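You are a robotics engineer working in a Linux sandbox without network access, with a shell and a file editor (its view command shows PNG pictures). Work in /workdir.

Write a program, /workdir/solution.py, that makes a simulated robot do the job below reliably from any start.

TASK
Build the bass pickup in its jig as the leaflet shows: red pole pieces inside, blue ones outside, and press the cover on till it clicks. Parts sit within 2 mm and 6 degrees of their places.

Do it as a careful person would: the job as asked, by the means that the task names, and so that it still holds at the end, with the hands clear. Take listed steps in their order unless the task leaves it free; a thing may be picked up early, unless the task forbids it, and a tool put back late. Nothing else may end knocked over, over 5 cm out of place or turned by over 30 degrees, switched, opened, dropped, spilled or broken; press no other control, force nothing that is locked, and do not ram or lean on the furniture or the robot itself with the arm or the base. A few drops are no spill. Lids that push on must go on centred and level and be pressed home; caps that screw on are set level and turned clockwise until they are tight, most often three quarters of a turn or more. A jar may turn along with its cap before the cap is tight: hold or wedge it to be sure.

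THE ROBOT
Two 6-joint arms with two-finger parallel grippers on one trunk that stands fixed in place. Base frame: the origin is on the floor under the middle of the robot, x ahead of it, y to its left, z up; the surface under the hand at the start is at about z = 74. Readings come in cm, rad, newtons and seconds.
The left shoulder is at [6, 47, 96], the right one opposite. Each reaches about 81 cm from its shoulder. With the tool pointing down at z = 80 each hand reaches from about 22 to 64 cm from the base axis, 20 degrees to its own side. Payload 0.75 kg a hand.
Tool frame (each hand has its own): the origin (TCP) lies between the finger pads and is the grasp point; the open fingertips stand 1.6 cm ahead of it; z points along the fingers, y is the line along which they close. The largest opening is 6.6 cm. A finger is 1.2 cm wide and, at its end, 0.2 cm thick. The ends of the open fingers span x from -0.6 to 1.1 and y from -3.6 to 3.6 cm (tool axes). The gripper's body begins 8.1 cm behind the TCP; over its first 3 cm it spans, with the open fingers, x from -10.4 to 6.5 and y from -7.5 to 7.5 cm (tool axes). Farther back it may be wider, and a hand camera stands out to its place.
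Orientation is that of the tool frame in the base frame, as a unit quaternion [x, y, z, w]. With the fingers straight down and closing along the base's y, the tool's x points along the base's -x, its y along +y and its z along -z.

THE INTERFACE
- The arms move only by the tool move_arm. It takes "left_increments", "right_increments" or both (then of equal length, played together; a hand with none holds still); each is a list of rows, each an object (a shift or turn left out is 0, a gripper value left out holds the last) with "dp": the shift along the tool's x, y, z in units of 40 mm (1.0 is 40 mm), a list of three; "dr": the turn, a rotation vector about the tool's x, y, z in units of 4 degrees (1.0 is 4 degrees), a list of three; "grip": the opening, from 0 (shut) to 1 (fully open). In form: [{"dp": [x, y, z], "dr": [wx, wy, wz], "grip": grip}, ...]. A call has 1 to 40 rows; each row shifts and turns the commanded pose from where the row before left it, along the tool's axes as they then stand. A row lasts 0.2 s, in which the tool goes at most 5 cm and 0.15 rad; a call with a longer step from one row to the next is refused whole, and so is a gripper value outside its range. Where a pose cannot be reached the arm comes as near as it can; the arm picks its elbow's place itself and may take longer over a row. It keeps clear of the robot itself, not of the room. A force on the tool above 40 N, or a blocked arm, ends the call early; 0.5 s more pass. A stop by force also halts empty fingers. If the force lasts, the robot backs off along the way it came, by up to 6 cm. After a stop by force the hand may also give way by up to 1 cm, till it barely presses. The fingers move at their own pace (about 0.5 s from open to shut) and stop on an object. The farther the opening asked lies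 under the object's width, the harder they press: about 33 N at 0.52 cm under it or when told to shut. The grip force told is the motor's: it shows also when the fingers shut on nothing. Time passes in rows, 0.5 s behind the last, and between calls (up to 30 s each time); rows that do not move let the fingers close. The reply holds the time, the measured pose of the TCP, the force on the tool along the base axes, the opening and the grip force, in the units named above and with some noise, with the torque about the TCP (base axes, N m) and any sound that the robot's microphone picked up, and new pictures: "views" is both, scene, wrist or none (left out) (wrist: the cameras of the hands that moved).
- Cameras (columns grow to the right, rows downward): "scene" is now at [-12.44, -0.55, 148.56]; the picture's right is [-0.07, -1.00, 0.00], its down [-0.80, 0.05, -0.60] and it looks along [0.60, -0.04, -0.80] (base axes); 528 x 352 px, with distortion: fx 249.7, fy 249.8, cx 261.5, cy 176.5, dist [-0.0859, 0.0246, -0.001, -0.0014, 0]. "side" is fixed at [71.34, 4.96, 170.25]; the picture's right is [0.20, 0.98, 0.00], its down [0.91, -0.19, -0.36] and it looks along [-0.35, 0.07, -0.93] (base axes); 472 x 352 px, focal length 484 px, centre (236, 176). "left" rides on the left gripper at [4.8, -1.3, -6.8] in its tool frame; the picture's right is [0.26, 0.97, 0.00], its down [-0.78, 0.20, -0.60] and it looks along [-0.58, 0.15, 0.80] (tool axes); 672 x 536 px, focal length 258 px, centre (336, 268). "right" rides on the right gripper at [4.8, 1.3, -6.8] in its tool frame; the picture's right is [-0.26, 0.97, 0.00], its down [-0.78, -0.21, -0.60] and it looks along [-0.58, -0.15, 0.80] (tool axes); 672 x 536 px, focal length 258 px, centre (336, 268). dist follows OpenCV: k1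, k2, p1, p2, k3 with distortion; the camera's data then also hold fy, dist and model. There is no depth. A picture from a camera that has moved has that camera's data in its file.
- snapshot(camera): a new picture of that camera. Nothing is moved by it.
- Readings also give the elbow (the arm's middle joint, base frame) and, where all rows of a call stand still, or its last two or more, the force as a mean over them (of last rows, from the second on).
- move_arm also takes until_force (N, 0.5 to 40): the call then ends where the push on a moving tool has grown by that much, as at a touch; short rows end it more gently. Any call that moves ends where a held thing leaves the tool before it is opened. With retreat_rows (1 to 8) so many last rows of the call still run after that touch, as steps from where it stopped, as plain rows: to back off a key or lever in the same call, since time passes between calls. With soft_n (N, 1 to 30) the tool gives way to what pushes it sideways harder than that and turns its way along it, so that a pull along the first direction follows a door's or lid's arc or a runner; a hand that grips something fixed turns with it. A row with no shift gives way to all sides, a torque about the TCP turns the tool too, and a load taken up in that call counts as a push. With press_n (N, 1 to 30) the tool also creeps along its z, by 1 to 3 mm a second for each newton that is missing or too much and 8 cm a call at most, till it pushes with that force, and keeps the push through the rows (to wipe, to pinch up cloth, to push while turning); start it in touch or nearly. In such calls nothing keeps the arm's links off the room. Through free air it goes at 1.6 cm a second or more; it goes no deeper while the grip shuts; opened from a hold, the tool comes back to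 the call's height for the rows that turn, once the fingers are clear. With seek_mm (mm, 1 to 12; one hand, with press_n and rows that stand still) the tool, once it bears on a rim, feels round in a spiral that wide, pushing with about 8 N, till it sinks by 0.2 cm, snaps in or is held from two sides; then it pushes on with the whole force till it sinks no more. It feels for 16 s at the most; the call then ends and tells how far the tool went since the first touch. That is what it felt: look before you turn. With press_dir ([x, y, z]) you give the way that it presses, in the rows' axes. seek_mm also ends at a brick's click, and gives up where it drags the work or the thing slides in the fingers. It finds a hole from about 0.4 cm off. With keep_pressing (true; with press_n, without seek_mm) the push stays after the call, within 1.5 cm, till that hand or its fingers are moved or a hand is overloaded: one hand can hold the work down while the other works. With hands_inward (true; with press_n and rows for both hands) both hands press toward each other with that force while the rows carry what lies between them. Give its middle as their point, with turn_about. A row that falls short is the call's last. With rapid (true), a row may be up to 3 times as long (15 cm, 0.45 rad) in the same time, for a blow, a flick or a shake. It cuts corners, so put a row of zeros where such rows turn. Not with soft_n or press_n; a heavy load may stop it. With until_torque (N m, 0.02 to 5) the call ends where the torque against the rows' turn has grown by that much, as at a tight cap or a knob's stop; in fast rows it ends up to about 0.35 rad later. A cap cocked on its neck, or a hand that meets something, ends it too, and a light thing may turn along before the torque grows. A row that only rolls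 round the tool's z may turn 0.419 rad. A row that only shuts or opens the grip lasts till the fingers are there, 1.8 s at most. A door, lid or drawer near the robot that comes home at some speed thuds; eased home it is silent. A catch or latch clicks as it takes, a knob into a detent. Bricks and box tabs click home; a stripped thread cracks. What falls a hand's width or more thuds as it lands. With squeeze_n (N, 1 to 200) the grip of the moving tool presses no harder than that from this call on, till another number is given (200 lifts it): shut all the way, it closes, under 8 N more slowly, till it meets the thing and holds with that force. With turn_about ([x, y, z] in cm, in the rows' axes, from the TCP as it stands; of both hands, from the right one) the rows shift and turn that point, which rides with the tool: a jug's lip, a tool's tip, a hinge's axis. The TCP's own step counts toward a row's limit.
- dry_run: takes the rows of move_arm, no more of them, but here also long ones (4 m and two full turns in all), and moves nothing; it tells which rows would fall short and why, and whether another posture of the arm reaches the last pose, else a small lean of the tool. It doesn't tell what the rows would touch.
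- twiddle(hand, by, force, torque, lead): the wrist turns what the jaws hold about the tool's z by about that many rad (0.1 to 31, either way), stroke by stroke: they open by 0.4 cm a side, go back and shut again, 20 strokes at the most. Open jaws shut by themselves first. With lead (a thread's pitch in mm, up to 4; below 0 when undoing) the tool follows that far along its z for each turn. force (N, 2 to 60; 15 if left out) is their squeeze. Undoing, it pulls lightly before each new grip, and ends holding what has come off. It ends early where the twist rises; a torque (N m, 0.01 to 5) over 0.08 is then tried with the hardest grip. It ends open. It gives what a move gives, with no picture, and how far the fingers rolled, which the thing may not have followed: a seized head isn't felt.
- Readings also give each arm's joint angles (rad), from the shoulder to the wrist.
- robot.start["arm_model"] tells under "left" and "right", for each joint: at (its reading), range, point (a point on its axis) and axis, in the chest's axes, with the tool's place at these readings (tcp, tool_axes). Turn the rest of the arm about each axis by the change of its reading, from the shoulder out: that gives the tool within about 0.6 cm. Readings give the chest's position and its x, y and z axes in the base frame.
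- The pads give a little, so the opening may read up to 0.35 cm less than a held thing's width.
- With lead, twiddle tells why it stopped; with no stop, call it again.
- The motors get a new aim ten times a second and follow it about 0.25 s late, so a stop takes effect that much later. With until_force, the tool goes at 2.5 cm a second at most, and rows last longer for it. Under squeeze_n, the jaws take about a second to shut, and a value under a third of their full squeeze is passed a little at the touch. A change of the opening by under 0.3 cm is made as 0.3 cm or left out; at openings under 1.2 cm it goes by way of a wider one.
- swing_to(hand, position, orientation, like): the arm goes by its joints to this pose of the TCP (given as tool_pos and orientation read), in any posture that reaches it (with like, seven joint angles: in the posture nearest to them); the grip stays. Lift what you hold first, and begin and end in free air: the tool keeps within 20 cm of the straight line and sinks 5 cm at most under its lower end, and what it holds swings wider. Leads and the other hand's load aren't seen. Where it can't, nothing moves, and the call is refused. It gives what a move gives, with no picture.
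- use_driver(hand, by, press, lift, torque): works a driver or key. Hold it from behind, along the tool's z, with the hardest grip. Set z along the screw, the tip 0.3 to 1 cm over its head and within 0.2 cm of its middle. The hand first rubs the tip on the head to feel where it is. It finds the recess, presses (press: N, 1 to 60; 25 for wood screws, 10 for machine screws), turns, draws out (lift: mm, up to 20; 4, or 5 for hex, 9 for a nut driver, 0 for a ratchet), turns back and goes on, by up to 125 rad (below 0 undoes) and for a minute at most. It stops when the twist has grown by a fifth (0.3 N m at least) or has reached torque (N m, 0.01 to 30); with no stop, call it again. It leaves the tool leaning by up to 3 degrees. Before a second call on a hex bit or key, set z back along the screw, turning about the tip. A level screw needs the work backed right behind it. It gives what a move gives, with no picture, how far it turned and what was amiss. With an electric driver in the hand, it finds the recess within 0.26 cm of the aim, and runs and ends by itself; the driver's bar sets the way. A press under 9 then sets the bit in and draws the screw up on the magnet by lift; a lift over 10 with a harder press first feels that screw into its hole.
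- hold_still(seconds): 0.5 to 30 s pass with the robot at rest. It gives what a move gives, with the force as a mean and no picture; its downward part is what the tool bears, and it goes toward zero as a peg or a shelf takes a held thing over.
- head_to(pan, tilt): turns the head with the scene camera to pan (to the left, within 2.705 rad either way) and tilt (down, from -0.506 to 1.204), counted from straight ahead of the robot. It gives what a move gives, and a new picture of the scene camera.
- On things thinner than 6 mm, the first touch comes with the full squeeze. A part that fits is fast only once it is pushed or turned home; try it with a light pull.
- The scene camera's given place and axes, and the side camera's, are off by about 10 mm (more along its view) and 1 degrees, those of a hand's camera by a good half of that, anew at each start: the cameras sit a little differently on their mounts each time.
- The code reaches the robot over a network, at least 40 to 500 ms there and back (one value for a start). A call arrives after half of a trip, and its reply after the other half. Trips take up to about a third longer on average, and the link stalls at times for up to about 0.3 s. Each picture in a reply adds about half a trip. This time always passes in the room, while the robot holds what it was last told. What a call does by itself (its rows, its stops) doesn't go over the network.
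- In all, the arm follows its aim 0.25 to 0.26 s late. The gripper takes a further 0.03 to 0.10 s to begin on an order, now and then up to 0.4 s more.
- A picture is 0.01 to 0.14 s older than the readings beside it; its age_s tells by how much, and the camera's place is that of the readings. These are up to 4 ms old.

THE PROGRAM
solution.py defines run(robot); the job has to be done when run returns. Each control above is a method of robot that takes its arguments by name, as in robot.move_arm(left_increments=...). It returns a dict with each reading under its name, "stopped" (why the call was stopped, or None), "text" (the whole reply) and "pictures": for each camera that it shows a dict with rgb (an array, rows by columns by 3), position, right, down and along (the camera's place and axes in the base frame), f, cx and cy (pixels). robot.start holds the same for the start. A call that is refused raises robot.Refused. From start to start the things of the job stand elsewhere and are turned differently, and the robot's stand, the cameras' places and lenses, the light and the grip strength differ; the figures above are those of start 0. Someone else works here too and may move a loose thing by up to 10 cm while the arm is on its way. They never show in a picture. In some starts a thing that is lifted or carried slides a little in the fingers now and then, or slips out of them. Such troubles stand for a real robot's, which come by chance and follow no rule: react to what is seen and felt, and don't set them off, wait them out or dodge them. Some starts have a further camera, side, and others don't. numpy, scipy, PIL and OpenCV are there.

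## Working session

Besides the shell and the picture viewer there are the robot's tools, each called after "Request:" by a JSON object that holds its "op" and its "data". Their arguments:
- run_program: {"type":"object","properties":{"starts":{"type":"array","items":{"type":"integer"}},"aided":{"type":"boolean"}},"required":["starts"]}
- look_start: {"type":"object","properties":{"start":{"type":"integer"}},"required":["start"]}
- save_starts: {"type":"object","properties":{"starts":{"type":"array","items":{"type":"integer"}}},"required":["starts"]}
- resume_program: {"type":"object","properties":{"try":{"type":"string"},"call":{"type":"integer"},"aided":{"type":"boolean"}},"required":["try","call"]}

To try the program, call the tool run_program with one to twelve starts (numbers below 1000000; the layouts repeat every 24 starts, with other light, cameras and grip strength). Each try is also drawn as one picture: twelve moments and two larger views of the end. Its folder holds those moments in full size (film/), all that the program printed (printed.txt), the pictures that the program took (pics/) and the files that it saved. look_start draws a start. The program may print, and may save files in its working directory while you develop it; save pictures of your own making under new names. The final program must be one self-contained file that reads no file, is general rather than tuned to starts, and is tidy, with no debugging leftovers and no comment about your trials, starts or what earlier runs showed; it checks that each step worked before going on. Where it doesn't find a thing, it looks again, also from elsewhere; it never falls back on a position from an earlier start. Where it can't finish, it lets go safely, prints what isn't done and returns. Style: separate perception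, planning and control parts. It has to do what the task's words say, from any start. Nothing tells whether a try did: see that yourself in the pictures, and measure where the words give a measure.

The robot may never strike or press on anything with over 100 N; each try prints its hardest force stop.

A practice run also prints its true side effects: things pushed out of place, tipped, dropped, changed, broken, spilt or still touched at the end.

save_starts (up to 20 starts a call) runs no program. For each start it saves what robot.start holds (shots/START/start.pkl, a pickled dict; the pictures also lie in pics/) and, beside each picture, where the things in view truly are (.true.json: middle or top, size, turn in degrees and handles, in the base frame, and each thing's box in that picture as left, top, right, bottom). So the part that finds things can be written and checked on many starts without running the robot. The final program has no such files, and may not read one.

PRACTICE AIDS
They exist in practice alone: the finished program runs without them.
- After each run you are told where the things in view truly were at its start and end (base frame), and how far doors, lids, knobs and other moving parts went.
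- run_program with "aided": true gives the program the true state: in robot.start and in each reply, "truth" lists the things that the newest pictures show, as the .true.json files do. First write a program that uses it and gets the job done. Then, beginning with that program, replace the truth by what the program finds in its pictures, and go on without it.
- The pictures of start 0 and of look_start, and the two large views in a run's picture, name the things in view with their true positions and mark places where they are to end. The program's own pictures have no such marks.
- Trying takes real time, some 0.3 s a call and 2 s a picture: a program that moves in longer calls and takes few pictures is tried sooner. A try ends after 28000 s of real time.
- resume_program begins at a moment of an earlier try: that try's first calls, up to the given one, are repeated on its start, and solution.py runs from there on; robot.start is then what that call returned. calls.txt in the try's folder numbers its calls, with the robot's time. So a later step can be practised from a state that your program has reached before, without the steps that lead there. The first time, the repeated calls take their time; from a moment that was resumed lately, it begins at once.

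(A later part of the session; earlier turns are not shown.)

View /workdir/pics/scenes0.png

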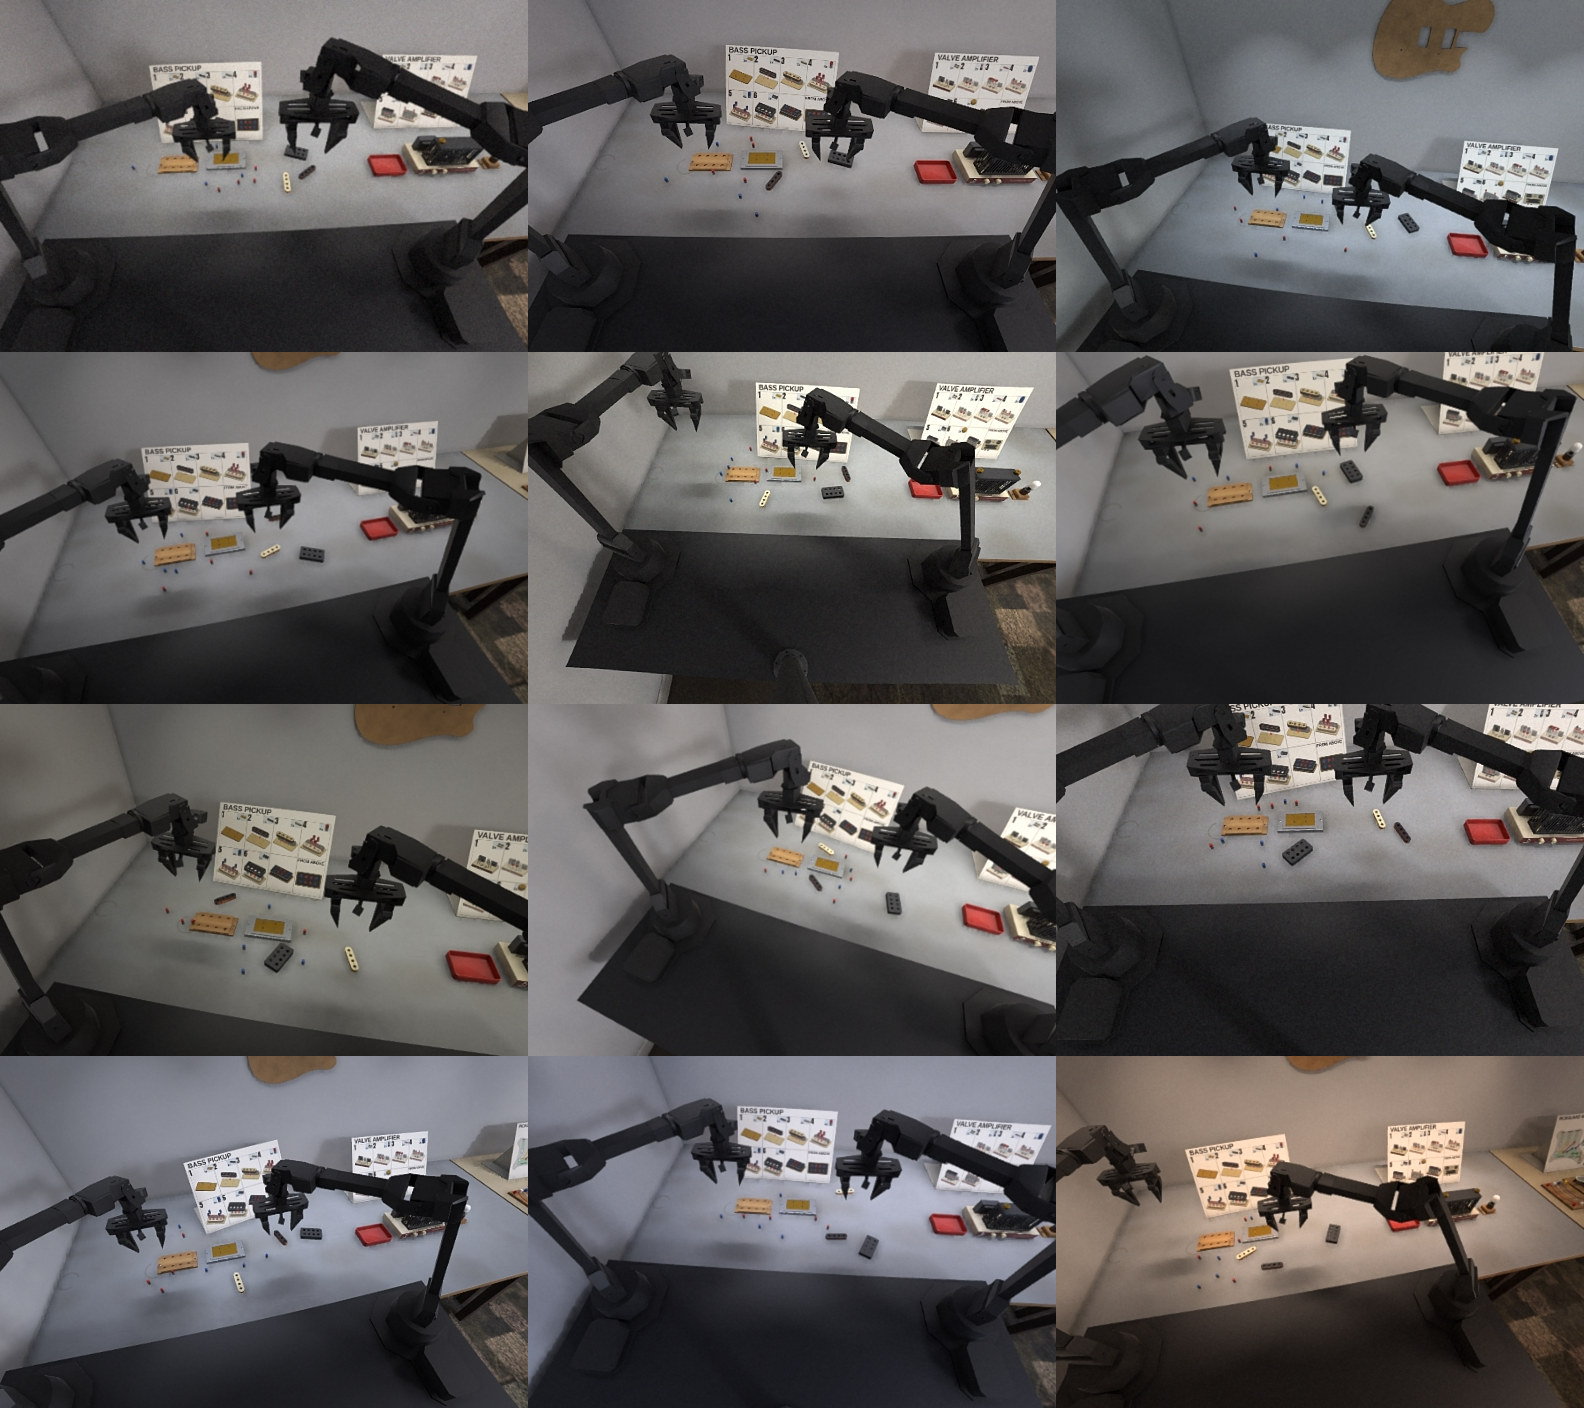

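```bash
cd /workdir; python3 -c "
import cv2,numpy as np
i=cv2.imread('shots/0/pics/000_left.png')
c=i[150:536,60:460]
c=cv2.rotate(c,cv2.ROTATE_180)
cv2.imwrite('pics/a.png',cv2.resize(c,None,fx=3.5,fy=3.5,interpolation=cv2.INTER_CUBIC))
"
```

```text
(no output)
```

View /workdir/pics/a.png

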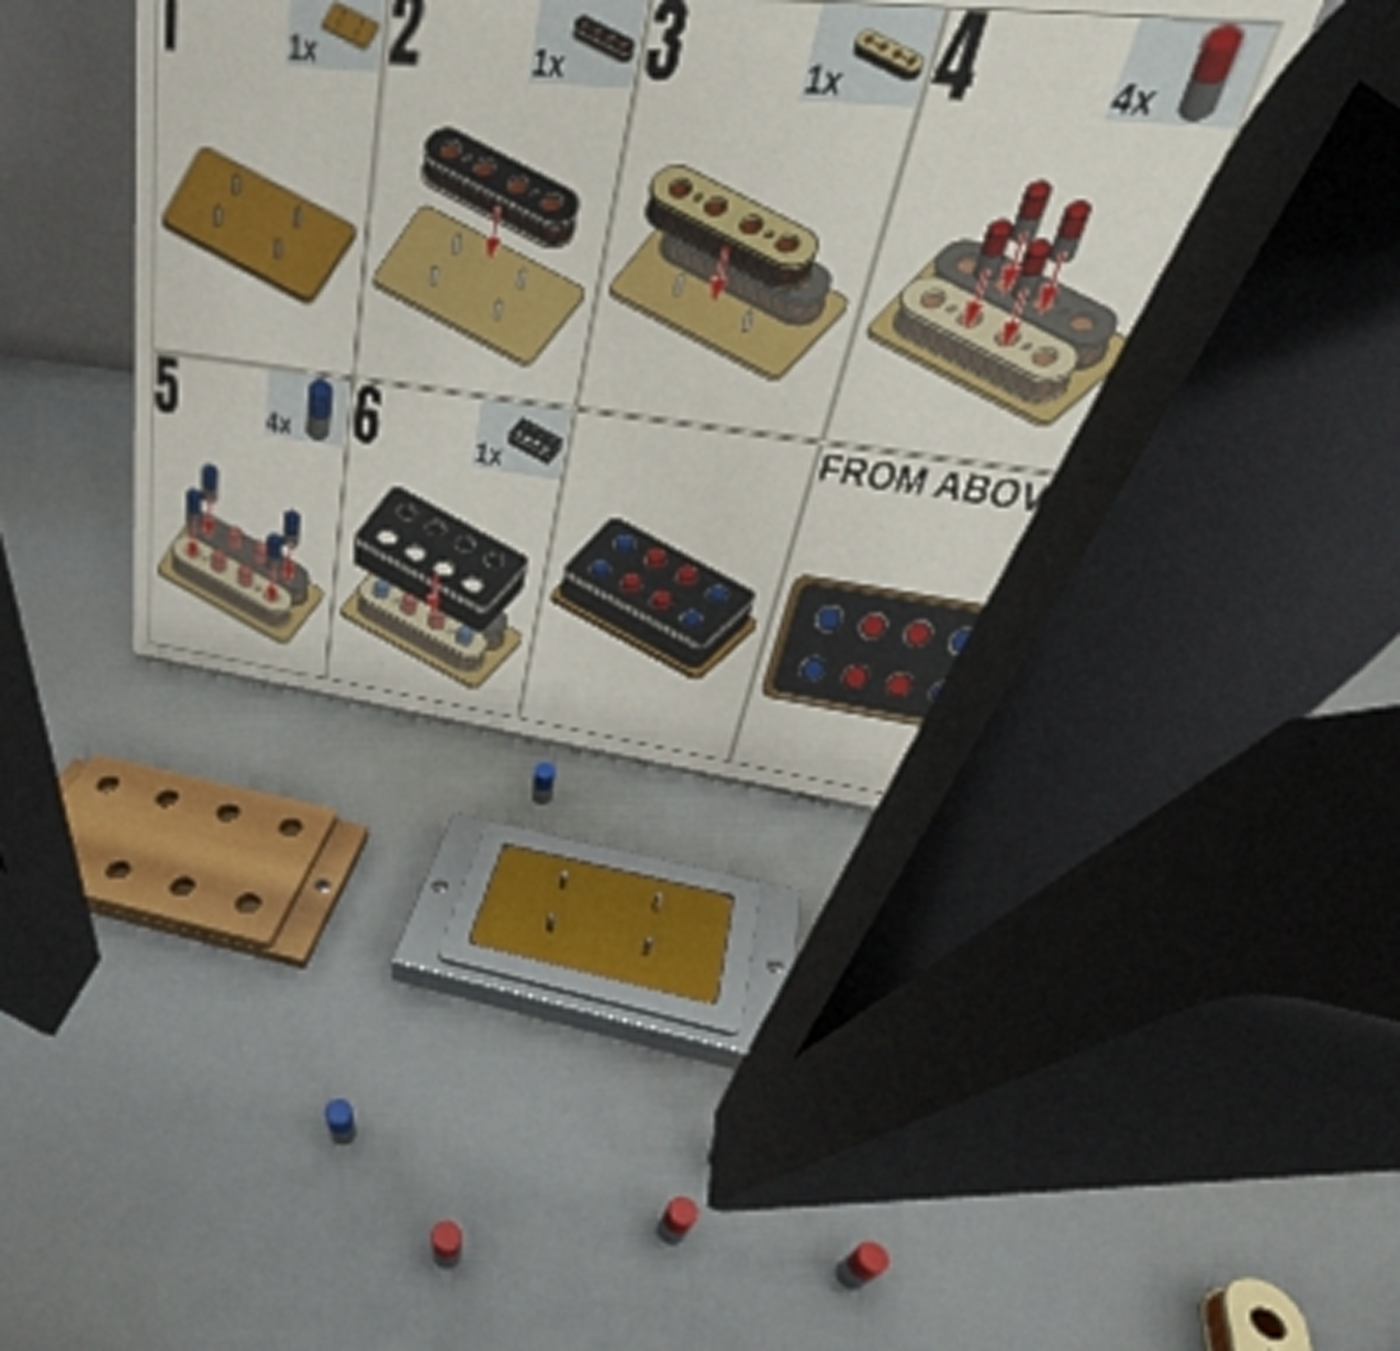

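```bash
cd /workdir; cat > solution.py <<'E'
import numpy as np, pickle, os, time
from scipy.spatial.transform import Rotation as Rot
LOG=[]
def pose(r,h):
    return np.array(r[h+'_tool_pos'],float), Rot.from_quat(r[h+'_orientation']).as_matrix()
def down(yaw,pitch=0):
    return Rot.from_euler('z',yaw).as_matrix()@Rot.from_euler('y',pitch).as_matrix()@np.diag([-1.,1,-1])
class Arm:
    def __init__(s,robot,h):
        s.robot=robot;s.h=h;s.p,s.R=pose(robot.start,h)
    def go(s,p,R=None,grip=None,step=3.0,views='none',still=0,tag='',**kw):
        R=s.R if R is None else R
        p=np.array(p,float)
        rv=Rot.from_matrix(s.R.T@R).as_rotvec()
        n=max(1,int(np.ceil(max(np.linalg.norm(p-s.p)/step,np.linalg.norm(rv)/0.13))))
        rows=[];Rc=s.R.copy()
        for i in range(n):
            row={'dp':(Rc.T@(p-s.p)/n/4).tolist(),'dr':(np.degrees(rv)/n/4).tolist()}
            if grip is not None: row['grip']=grip
            rows.append(row);Rc=Rc@Rot.from_rotvec(rv/n).as_matrix()
        rows+=[{'dp':[0,0,0]}]*still
        r=s.robot.move_arm(**{s.h+'_increments':rows},views=views,**kw)
        s.p,s.R=p,R
        mp,mR=pose(r,s.h)
        print(tag,s.h,'t',r['time_s'],'cmd',p.round(2),'err',(mp-p).round(2),'rot',np.degrees(Rot.from_matrix(mR@R.T).as_rotvec()).round(2),'F',r[s.h+'_contact_force'],r['stopped'])
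        LOG.append((tag,p,R,r))
        return r
def run(robot):
    print(os.getcwd(), [m for m in dir(robot) if not m.startswith('_')])
    a=Arm(robot,'left')
    r=a.go(a.p,tag='noop'); print(r['text'])
    a.go(a.p,tag='noop')
    a.go([48,10,92],down(0),views='wrist',tag='v1')
    a.go([48,10,85],down(0),views='wrist',tag='v2')
    r=a.go([52,10,81],down(0),views='wrist',tag='v3'); print(r['text']); print(r.get('truth'))
    for k in range(3): a.go(a.p,tag='noop')
    for ax in range(3):
        for sg in (1,-1):
            for k in range(10):
                d=np.zeros(3);d[ax]=0.1*sg
                a.go(a.p+d,tag='step',views='wrist' if k in(4,9) else 'none')
    a.go([52,10,83],down(np.pi/2),views='wrist',tag='v4')
    a.go([52,10,83],down(-np.pi/2),views='wrist',tag='v5')
    a.go([52,10,83],down(0),grip=0,views='wrist',tag='v6',still=3)
    a.go([52,10,83],down(0),grip=0.3,views='wrist',tag='v7',still=3)
    a.go([52,10,90],down(0),grip=1,tag='up')
    a.go([42,12,90],down(0),grip=1,tag='up')
    a.go([40,12,80],down(0),grip=1,views='wrist',tag='pole')
    a.go([30,30,100],down(0),tag='away')
    b=Arm(robot,'right')
    b.go([40.3,-12.1,90],down(0),views='wrist',tag='coil')
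    b.go([40.3,-12.1,79],down(0),views='wrist',tag='coil')
    b.go([44.7,-20.4,79],down(np.radians(-53)),views='wrist',tag='coil')
    b.go([54.5,-17.5,80],down(np.radians(-20)),views='wrist',tag='cover')
    b.go([54.5,-17.5,80],down(np.radians(70)),views='wrist',tag='cover')
    b.go([54.5,-17.5,95],down(0),views='wrist',tag='cover')
    b.go([30,-30,100],down(0),views='scene',tag='away')
    r=robot.head_to(pan=0.0,tilt=0.85); LOG.append(('head',None,None,r))
    pickle.dump(LOG,open('log.pkl','wb'))
E
```

```text
(no output)
```

Request:
{"op": "run_program", "data": {"starts": [0], "aided": true}}

```text
start 0: the program ran to its end; ended at 103 s after 84 calls; force stops 0; side effects: none; picture: runs/004_start0/film.png
truly, at the start (base frame, cm): cream coil middle [40.3, -12.1, 74.6], turned 0.0 degrees; black coil middle [44.7, -20.4, 74.6], turned -53.0 degrees; tall red pole piece middle [41.1, 5.2, 75.0], turned 100.0 degrees; tall red pole piece middle [38.1, 12.2, 75.0], turned -32.0 degrees; tall red pole piece middle [47.2, -1.2, 75.0], turned 26.0 degrees; tall red pole piece middle [41.4, -0.5, 75.0], turned -176.0 degrees; short blue pole piece middle [49.9, 45.8, 74.9], turned -130.0 degrees; short blue pole piece middle [59.4, 14.1, 74.9], turned -76.0 degrees; short blue pole piece middle [41.1, 17.0, 74.9], turned 55.0 degrees; pickup cover middle [54.5, -17.5, 74.9], turned -110.0 degrees; pickup baseplate middle [52.0, 10.0, 76.0], turned -90.0 degrees; pickup leaflet middle [72.6, 16.3, 87.3], turned -91.0 degrees
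truly, at the end (base frame, cm): cream coil middle [35.2, -6.5, 74.6], turned -6.0 degrees; black coil middle [44.7, -20.4, 74.6], turned -53.0 degrees; tall red pole piece middle [41.1, 5.2, 75.0], turned 100.0 degrees; tall red pole piece middle [38.1, 12.2, 75.0], turned -32.0 degrees; tall red pole piece middle [41.4, -0.5, 75.0], turned -176.0 degrees; short blue pole piece middle [44.1, 4.0, 74.9], turned 104.0 degrees; short blue pole piece middle [49.9, 45.8, 74.9], turned -130.0 degrees; short blue pole piece middle [59.4, 14.1, 74.9], turned -76.0 degrees; short blue pole piece middle [41.1, 17.0, 74.9], turned 55.0 degrees; pickup cover middle [54.5, -17.5, 74.9], turned -110.0 degrees; red scrap tray middle [46.0, -51.8, 75.4], turned -90.0 degrees; pickup baseplate middle [52.0, 10.0, 76.0], turned -90.0 degrees; thumb nut middle [45.7, -67.2, 88.2], turned -90.0 degrees
 81.7] err [ 0.   -0.02 -0.26] rot [ 0.23  0.46 -0.23] F [11.2, -9.0, -0.1] None
step left t 56.7 cmd [52.  10.  81.6] err [-0.01 -0.02 -0.17] rot [ 0.23  0.46 -0.23] F [6.1, -5.5, 1.2] None
step left t 57.6 cmd [52.  10.  81.5] err [ 0.03 -0.05 -0.08] rot [ 0.11  0.34 -0.23] F [8.3, -7.3, 0.6] None
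step left t 58.6 cmd [52.  10.  81.4] err [ 0.04 -0.05 -0.08] rot [ 0.11  0.34 -0.23] F [10.4, -8.3, 1.3] None
step left t 59.4 cmd [52.  10.  81.3] err [ 0.06 -0.07 -0.01] rot [ 0.11  0.23 -0.23] F [9.8, -7.7, 1.8] None
step left t 60.3 cmd [52.  10.  81.2] err [ 0.05 -0.06  0.08] rot [ 0.11  0.34 -0.23] F [8.0, -6.0, 1.3] None
step left t 61.1 cmd [52.  10.  81.1] err [ 0.11 -0.1   0.12] rot [-0.11  0.11 -0.23] F [8.8, -6.3, 2.0] None
step left t 62.0 cmd [52. 10. 81.] err [ 0.12 -0.11  0.18] rot [-0.11  0.11 -0.23] F [7.6, -6.4, 1.8] None
v4 left t 65.4 cmd [52. 10. 83.] err [-0.23  0.08 -1.61] rot [ 0.49  1.13 -0.16] F [7.2, -5.8, -4.5] None
v5 left t 71.1 cmd [52. 10. 83.] err [-0.06 -0.04 -0.33] rot [0.16 0.65 0.4 ] F [6.7, -5.1, 0.8] None
v6 left t 75.1 cmd [52. 10. 83.] err [ 0.05 -0.12  0.04] rot [ 0.    0.34 -0.34] F [-16.8, 14.3, -0.5] None
v7 left t 76.8 cmd [52. 10. 83.] err [ 0.05 -0.14  0.06] rot [0.   0.46 0.  ] F [-18.9, 14.0, -0.7] None
up left t 78.2 cmd [52. 10. 90.] err [-0.13 -0.07 -0.56] rot [-0.34  0.34 -0.23] F [-9.5, 7.8, -0.1] None
up left t 79.8 cmd [42. 12. 90.] err [-0.21 -0.09 -1.48] rot [ 0.34  0.92 -0.23] F [11.9, -11.8, -0.9] None
pole left t 81.3 cmd [40. 12. 80.] err [0.22 0.   0.  ] rot [-0.69 -0.34  0.  ] F [2.9, -3.0, 2.6] None
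away left t 84.0 cmd [ 30.  30. 100.] err [ 0.03 -0.14 -0.8 ] rot [-0.46 -0.23 -0.11] F [6.8, -5.9, 1.0] None
coil right t 86.3 cmd [ 40.3 -12.1  90. ] err [-0.45 -0.3   0.05] rot [-0.11  0.46 -0.11] F [-7.5, -7.4, -0.2] None
coil right t 87.9 cmd [ 40.3 -12.1  79. ] err [-0.07  0.39  0.55] rot [ 0.57 -0.11  0.  ] F [1.9, 0.7, 3.8] None
coil right t 90.3 cmd [ 44.7 -20.4  79. ] err [-0.25 -0.08 -1.05] rot [-0.05  1.18  0.28] F [7.7, 5.1, -6.3] None
cover right t 92.1 cmd [ 54.5 -17.5  80. ] err [-0.2   0.02  0.06] rot [ 0.31  0.41 -0.17] F [-13.5, -8.9, 2.0] None
cover right t 95.4 cmd [ 54.5 -17.5  80. ] err [-0.08  0.12  0.02] rot [ 0.18  0.54 -0.36] F [-13.4, -8.7, 2.1] None
cover right t 98.3 cmd [ 54.5 -17.5  95. ] err [-0.13 -0.04 -1.34] rot [-0.34  1.49  0.23] F [-5.8, -3.2, -4.7] None
away right t 101.1 cmd [ 30. -30. 100.] err [ 0.31  0.19 -0.28] rot [0.46 0.34 0.  ] F [7.1, 4.8, 0.8] None
```

```bash
cd /workdir; ls runs/004_start0 runs/004_start0/pics | head -70; head -c 9000 runs/004_start0/printed.txt | cut -c1-900
```

```text
runs/004_start0:
calls.txt
film
film.png
log.pkl
pics
printed.txt
solution.py

runs/004_start0/pics:
000_left.json
000_left.png
000_right.json
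000_right.png
000_scene.json
000_scene.png
000_side.json
000_side.png
003_left.json
003_left.png
004_left.json
004_left.png
005_left.json
005_left.png
015_left.json
015_left.png
021_left.json
021_left.png
026_left.json
026_left.png
032_left.json
032_left.png
038_left.json
038_left.png
044_left.json
044_left.png
050_left.json
050_left.png
056_left.json
056_left.png
061_left.json
061_left.png
067_left.json
067_left.png
073_left.json
073_left.png
079_left.json
079_left.png
080_left.json
080_left.png
082_left.json
082_left.png
084_left.json
084_left.png
085_left.json
085_left.png
089_left.json
089_left.png
092_right.json
092_right.png
093_right.json
093_right.png
094_right.json
094_right.png
096_right.json
096_right.png
097_right.json
097_right.png
099_right.json
099_right.png
/workdir/runs/004_start0 ['Refused', 'start']
noop left t 0.8 cmd [33.48 11.15 97.94] err [ 0.03 -0.03 -0.01] rot [-0.11  0.    0.  ] F [4.3, -5.9, 3.4] None
time_s: 0.8
left_tool_pos: [33.51, 11.12, 97.93]
left_orientation: [0.002, 1.0, 0.006, -0.004]
left_contact_force: [4.3, -5.9, 3.4]
left_mean force: [4.07, -5.36, 2.92]
left_torque: [0.17, 0.23, 0.0]
left_gripper_width: 6.6
left_finger_force: 0.1
left_joint angles: [0.916, 0.347, 0.0, 1.367, 0.0, 1.442, 0.913]
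left_elbow: [15.6, 34.52, 122.22]
right_tool_pos: [25.96, -12.69, 108.82]
right_orientation: [-0.002, 1.0, -0.007, -0.003]
right_contact_force: [-0.7, -0.1, -0.7]
right_mean force: [-0.19, -0.24, -0.48]
right_torque: [0.02, 0.01, 0.0]
right_gripper_width: 6.6
right_finger_force: 0.1
right_joint angles: [1.044, 0.147, 0.0, 1.292, 0.0, 1.719, 1.04]
right_elbow: [11.19, -38.11, 124.8]
left joints allow a turn about the tool's z of: [3.84, -2.094]
chest position: [-0.0, -0.0, 95.99]
chest axes: [[1.0, 0.0, 0.0], [0.0, 1.0, 0.0], [0.0, 0.0, 1.0]]
head pan, tilt: [-0.068, 0.932]
noop left t 1.7 cmd [33.48 11.15 97.94] err [ 0.03 -0.03 -0.02] rot [-0.11  0.    0.  ] F [4.6, -5.4, 2.9] None
v1 left t 3.6 cmd [48. 10. 92.] err [-0.23  0.05 -0.13] rot [0.11 0.   0.11] F [-14.5, 13.6, -2.2] None
v2 left t 4.9 cmd [48. 10. 85.] err [ 0.01 -0.16  0.62] rot [-0.23 -0.34  0.  ] F [2.6, -2.4, 4.1] None
v3 left t 6.1 cmd [52. 10. 81.] err [ 0.09 -0.03  0.22] rot [0.11 0.23 0.11] F [-17.5, 14.7, 1.4] None
time_s: 6.1
left_tool_pos: [52.09, 9.97, 81.22]
left_orientation: [-0.001, 1.0, 0.001, -0.002]
left_contact_force: [-17.5, 14.7, 1.4]
left_torque: [-0.07, -0.17, 0.02]
left_gripper_width: 6.6
left_finger_force: 0.0
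left_joint angles: [0.677, 1.094, 0.0, 0.585, 0.0, 1.466, 0.679]
left_elbow: [28.9, 28.6, 104.49]
right_tool_pos: [25.96, -12.69, 108.82]
right_orientation: [-0.002, 1.0, -0.007, -0.003]
right_contact_force: [-0.4, -0.1, 0.0]
right_torque: [-0.01, 0.03, 0.01]
right_gripper_width: 6.6
right_finger_force: 0.0
right_joint angles: [1.044, 0.147, 0.0, 1.292, 0.0, 1.719, 1.04]
right_elbow: [11.19, -38.11, 124.8]
left joints allow a turn about the tool's z of: [3.665, -2.269]
chest position: [-0.0, -0.0, 95.99]
chest axes: [[1.0, 0.0, 0.0], [0.0, 1.0, 0.0], [0.0, 0.0, 1.0]]
head pan, tilt: [-0.068, 0.932]
[{'name': 'cream coil', 'centre': [40.3, -12.1, 74.6], 'size': [8.4, 2.2, 1.3], 'yaw': 0.0, 'tilt': 0, 'foot_top_z': [74.0, 75.3]}, {'name': 'black coil', 'centre': [44.7, -20.4, 74.6], 'size': [8.4, 2.2, 1.3], 'yaw': -53.0, 'tilt': 0, 'foot_top_z': [74.0, 75.3]}, {'name': 'tall red pole piece', 'centre': [41.1, 5.2, 75.0], 'size': [1.0, 1.0, 2.1], 'yaw': 100.0, 'tilt': 0, 'foot_top_z': [74.0, 76.1]}, {'name': 'tall red pole piece', 'centre': [38.1, 12.2, 75.0], 'size': [1.0, 1.0, 2.1], 'yaw': -32.0, 'tilt': 0, 'foot_top_z': [74.0, 76.1]}, {'name': 'tall red pole piece', 'centre': [47.2, -1.2, 75.0], 'size': [1.0, 1.0, 2.1], 'yaw': 26.0, 'tilt': 0, 'foot_top_z': [74.0, 76.1]}, {'name': 'tall red pole piece', 'centre': [41.4, -0.5, 75.0], 'size': [1.0, 1.0, 2.1], 'yaw': -176.0, 'tilt': 0, 'foot_top_z': [74.0, 76.1]}, {'name': 'short blue pole piece', 'centre': [49.9, 45.8, 74.9], 'size': 
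noop left t 7.0 cmd [52. 10. 81.] err [ 0.14 -0.08  0.23] rot [0.11 0.11 0.11] F [-18.5, 13.9, 0.6] None
noop left t 7.9 cmd [52. 10. 81.] err [ 0.16 -0.07  0.22] rot [0.11 0.11 0.11] F [-17.7, 14.1, 1.0] None
noop left t 8.8 cmd [52. 10. 81.] err [ 0.16 -0.08  0.22] rot [0.11 0.11 0.11] F [-16.7, 13.0, 1.3] None
step left t 9.6 cmd [52.1 10.  81. ] err [ 0.09 -0.11  0.18] rot [0.   0.11 0.  ] F [-19.1, 14.2, 0.7] None
step left t 10.5 cmd [52.2 10.  81. ] err [ 0.03 -0.16  0.14] rot [0.11 0.11 0.  ] F [-18.9, 15.5, 0.2] None
step left t 11.3 cmd [52.3 10.  81. ] err [-0.   -0.2   0.14] rot [ 0.    0.11 -0.11] F [-19.8, 15.6, -0.2] None
step left t 12.2 cmd [52.4 10.  81. ] err [-0.09 -0.21  0.15] rot [ 0.    0.11 -0.11] F [-19.1, 15.7, 0.1] None
step left t 13.1 cmd [52.5 10.  81. ] err [-0.16 -0.27  0.17] rot [ 0.11  0.11 -0.11] F [-18.9, 15.6, -0.4] None
step left t 14.0 cmd [52.6 10.  81. ] err [-0.18 -0.32  0.14] rot [ 0.    0.11 -0.11] F [-18.9, 15.5, 0.4] None
step left t 14.9 cmd [52.7 10.  81. ] err [-0.1  -0.3   0.14] rot [ 0.    0.11 -0.23] F [-19.1, 14.1, -0.2] None
step left t 15.7 cmd [52.8 10.  81. ] err [-0.19 -0.3   0.14] rot [ 0.    0.11 -0.23] F [-19.3, 14.0, 0.5] None
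step left t 16.8 cmd [52.9 10.  81. ] err [-0.19 -0.21  0.15] rot [ 0.    0.11 -0.23] F [-18.3, 14.0, 0.6] None
step left t 17.7 cmd [53. 10. 81.] err [-0.1  -0.25  0.18] rot [ 0.    0.11 -0.23] F [-18.1, 13.3, 0.5] None
step left t 18.6 cmd [52.9 10.  81. ] err [ 0.02 -0.26  0.19] rot [ 0.    0.11 -0.23] F [-7.2, 5.5, 1.4] None
step left t 19.5 cmd [52.8 10.  81. ] err [-0.22 -0.02 -0.94] rot [ 0.69  0.92 -0.11] F [18.4, -14.1, -1.7] None
step left t 20.3 cmd [52.7 10.  81. ] err [-0.14  0.   -0.99] rot [ 0.69  1.03 -0.11] F [18.4, -13.8, -2.3] None
step left t 21.2 cmd [52.6 10.  81. ] err [-0.26  0.16 -1.42] rot [ 0.92  1.26 -0.11] F [22.6, -18.3, -3.9] None
step left t 22.1 cmd [52.5 10.  81. ] err [-0.25  0.24 -1.48] rot [ 0.92  1.26 -0.11] F [24.4, -18.1, -4.5] None
step left t 23.0 cmd [52.4 10.  81. ] err [-0.19  0.27 -1.45] rot [ 0.92  1.26 -0.11] F [24.0, -18.4, -4.1] None
step left t 23.9 cmd [52.3 10.  81. ] err [-0.11  0.28 -1.47] rot [ 0.92  1.26 -0.11] F [23.3, -19.0, -4.0] None
step left t 24.7 cmd [52.2 10.  81. ] err [-0.15  0.2  -1.51] rot [ 0.92  1.26 -0.23] F [23.6, -19.0, -4.3] None
step left t 25.6 cmd [52.1 10.  81. ] err [-0.19  0.22 -1.39] rot [ 0.92  1.15 -0.11] F [21.7, -17.0, -4.0] None
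step left t 26.5 cmd [52. 10. 81.] err [-0.18  0.18 -1.53] rot [ 0.92  1.26 -0.11] F [24.1, -17.7, -4.6] None
step left t 27.4 cmd [52.  10.1 81. ] err [-0.25  0.05 -1.59] rot [ 0.92  1.26 -0.23] F [23.5, -19.3, -4.5] None
step left t 28.3 cmd [52.  10.2 81. ] err [-0.29  0.01 -1.47] rot [ 0.92  1.26 -0.23] F [23.9, -18.2, -3.8] None
step left t 29.1 cmd [52.  10.3 81. ] err [-0.36 -0.02 -1.49] rot [ 0.92  1.26 -0.23] F [23.2, -18.1, -3.8] None
step left t 30.0 cmd [52.  10.4 81. ] err [-0.34 -0.08 -1.48] rot [ 0.92  1.15 -0.23] F [14.3, -11.4, -4.2] None
step left t 30.9 cmd [52.  10.5 81. ] err [-0.35 -0.05 -1.42] rot [ 0.92  1.15 -0.23] F [22.3, -18.7, -3.7] None
step left t 31.8 cmd [52.  10.6 81. ] err [-0.35 -0.14 -1.41] rot [ 0.92  1.15 -0.23] F [22.1, -17.5, -3.6] None
step left t 32.7 cmd [52.  10.7 81. ] err [-0.43 -0.1  -1.51] rot [ 0.92  1.15 -0.23] F [22.7, -18.5, -3.9] None
step left t 33.5 cmd [52.  10.8 81. ] err [-0.44 -0.18 -1.47] rot [ 0.92  1.15 -0.23] F [21.6, -17.6, -4.0] None
step left t 34.5 cmd [52.  10.9 81. ] err [-0.38 -0.08 -1.5 ] rot [ 0.92  1.15 -0.23] F [6.2, -5.3, -5.4] None
step left t 35.4 cmd [52. 11. 81.] err [-0.31 -0.01 -1.46] rot [ 0.92  1.26 -0.11] F [22.8, -17.7, -3.9] None
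step left t 36.3 cmd [52.  10.9 81. ] err [-0.3   0.11 -1.44] rot [ 0.92  1.15 -0.11] F [18.5, -14.6, -4.0] None
step left t 37.2 cmd [52.  10.8 81. ] err [-0.3   0.21 -1.42] rot [ 0.92  1.15 -0.11] F [4.2, -3.1, -5.4] None
step left t 38.0 cmd [52.  10.7 81. ] err [-0.27  0.3  -1.26] rot [ 0.8   1.15 -0.11] F [-4.6, 4.2, -3.8] None
step left t 38.9 cmd [52.  10.6 81. ] err [-0.02  0.15 -0.55] rot [ 0.46  0.69 -0.11] F [-11.9, 10.0, -1.5] None
step left t 39.8 cmd [52.  10.5 81. ] err [-0.05  0.19 -0.49] rot [ 0.46  0.69 -0.11] F [-9.8, 8.9, -1.6] None
step left t 40.7 cmd [52.  10.4 81. ] err [-0.11  0.22 -0.48] rot [ 0.46  0.57 -0.11] F [-11.7, 9.4, -2.2] None
step left t 41.6 cmd [52.  10.3 81. ] err [ 0.08  0.18 -0.12] rot [ 0.11  0.34 -0.11] F [-17.5, 14.0, -0.6] None
step left t 42.5 cmd [52.  10.2 81. ] err [0.11 0.09 0.13] rot [ 0.    0.11 -0.23] F [-18.3, 14.5, 1.3] None
step left t 43.3 cmd [52.  10.1 81. ] err [0.11 0.11 0.08] rot [ 0.    0.23 -0.11] F [-6.0, 4.3, 1.8] None
step left t 44.3 cmd [52. 10. 81.] err [0.12 0.01 0.  ] rot [ 0.    0.11 -0.23] F [-10.4, 8.4, 1.3] None
step left t 45.2 cmd [52.  10.  81.1] err [ 0.12  0.   -0.11] rot [ 0.    0.11 -0.11] F [-2.8, 3.0, 0.8] None
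step left t 46.1 cmd [52.  10.  81.2] err [ 0.11  0.   -0.21] rot [ 0.    0.11 -0.11] F [-6.0, 4.3, -0.6] None
step left t 47.0 cmd [52.  10.  
```

```bash
cd /workdir; cat > mont.py <<'E'
import sys,cv2,numpy as np
def mont(files,out,cols=2,scale=1.0,crop=None):
    ims=[]
    for f in files:
        i=cv2.imread(f) if isinstance(f,str) else f
        if crop: i=i[crop[1]:crop[3],crop[0]:crop[2]]
        if scale!=1: i=cv2.resize(i,None,fx=scale,fy=scale,interpolation=cv2.INTER_CUBIC if scale>1 else cv2.INTER_AREA)
        i=i.copy()
        if isinstance(f,str): cv2.putText(i,f.split('/')[-1][:-4],(3,14),0,0.5,(0,255,0),1)
        ims.append(i)
    h=max(i.shape[0] for i in ims);w=max(i.shape[1] for i in ims)
    rows=-(-len(ims)//cols)
    M=np.zeros((rows*h,cols*w,3),np.uint8)
    for k,i in enumerate(ims): M[k//cols*h:k//cols*h+i.shape[0],k%cols*w:k%cols*w+i.shape[1]]=i
    cv2.imwrite(out,M)
if __name__=='__main__':
    d=sys.argv[1];cols=int(sys.argv[2]);scale=float(sys.argv[3]);crop=eval(sys.argv[4])
    mont([f'{d}/pics/{n}.png' for n in sys.argv[5:]],'pics/a.png',cols,scale,crop)
E
python3 mont.py runs/004_start0 2 1 None 004_left 005_left 079_left 080_left 082_left 084_left
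```

```text
(no output)
```

View /workdir/pics/a.png

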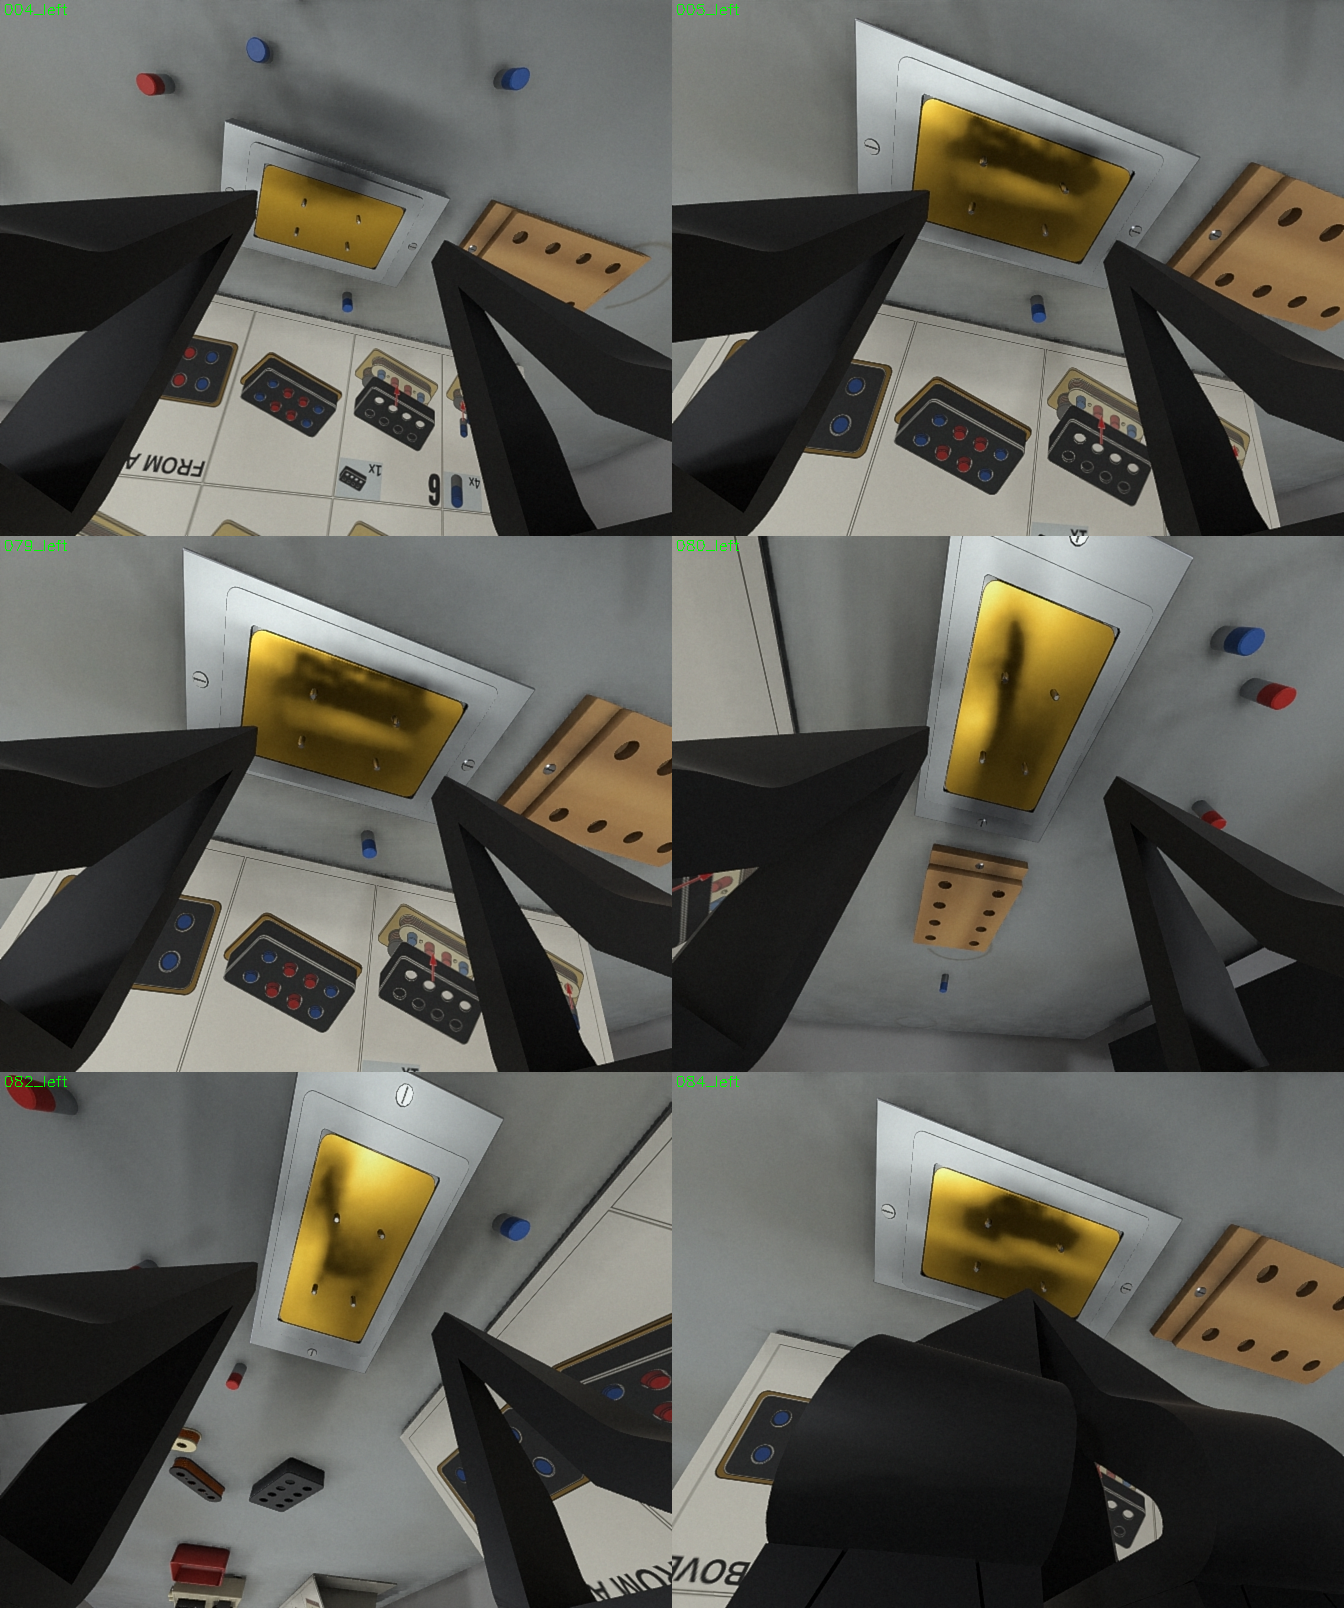

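```bash
cd /workdir; python3 mont.py runs/004_start0 2 1 None 085_left 089_left 093_right 094_right 096_right 097_right
```

```text
(no output)
```

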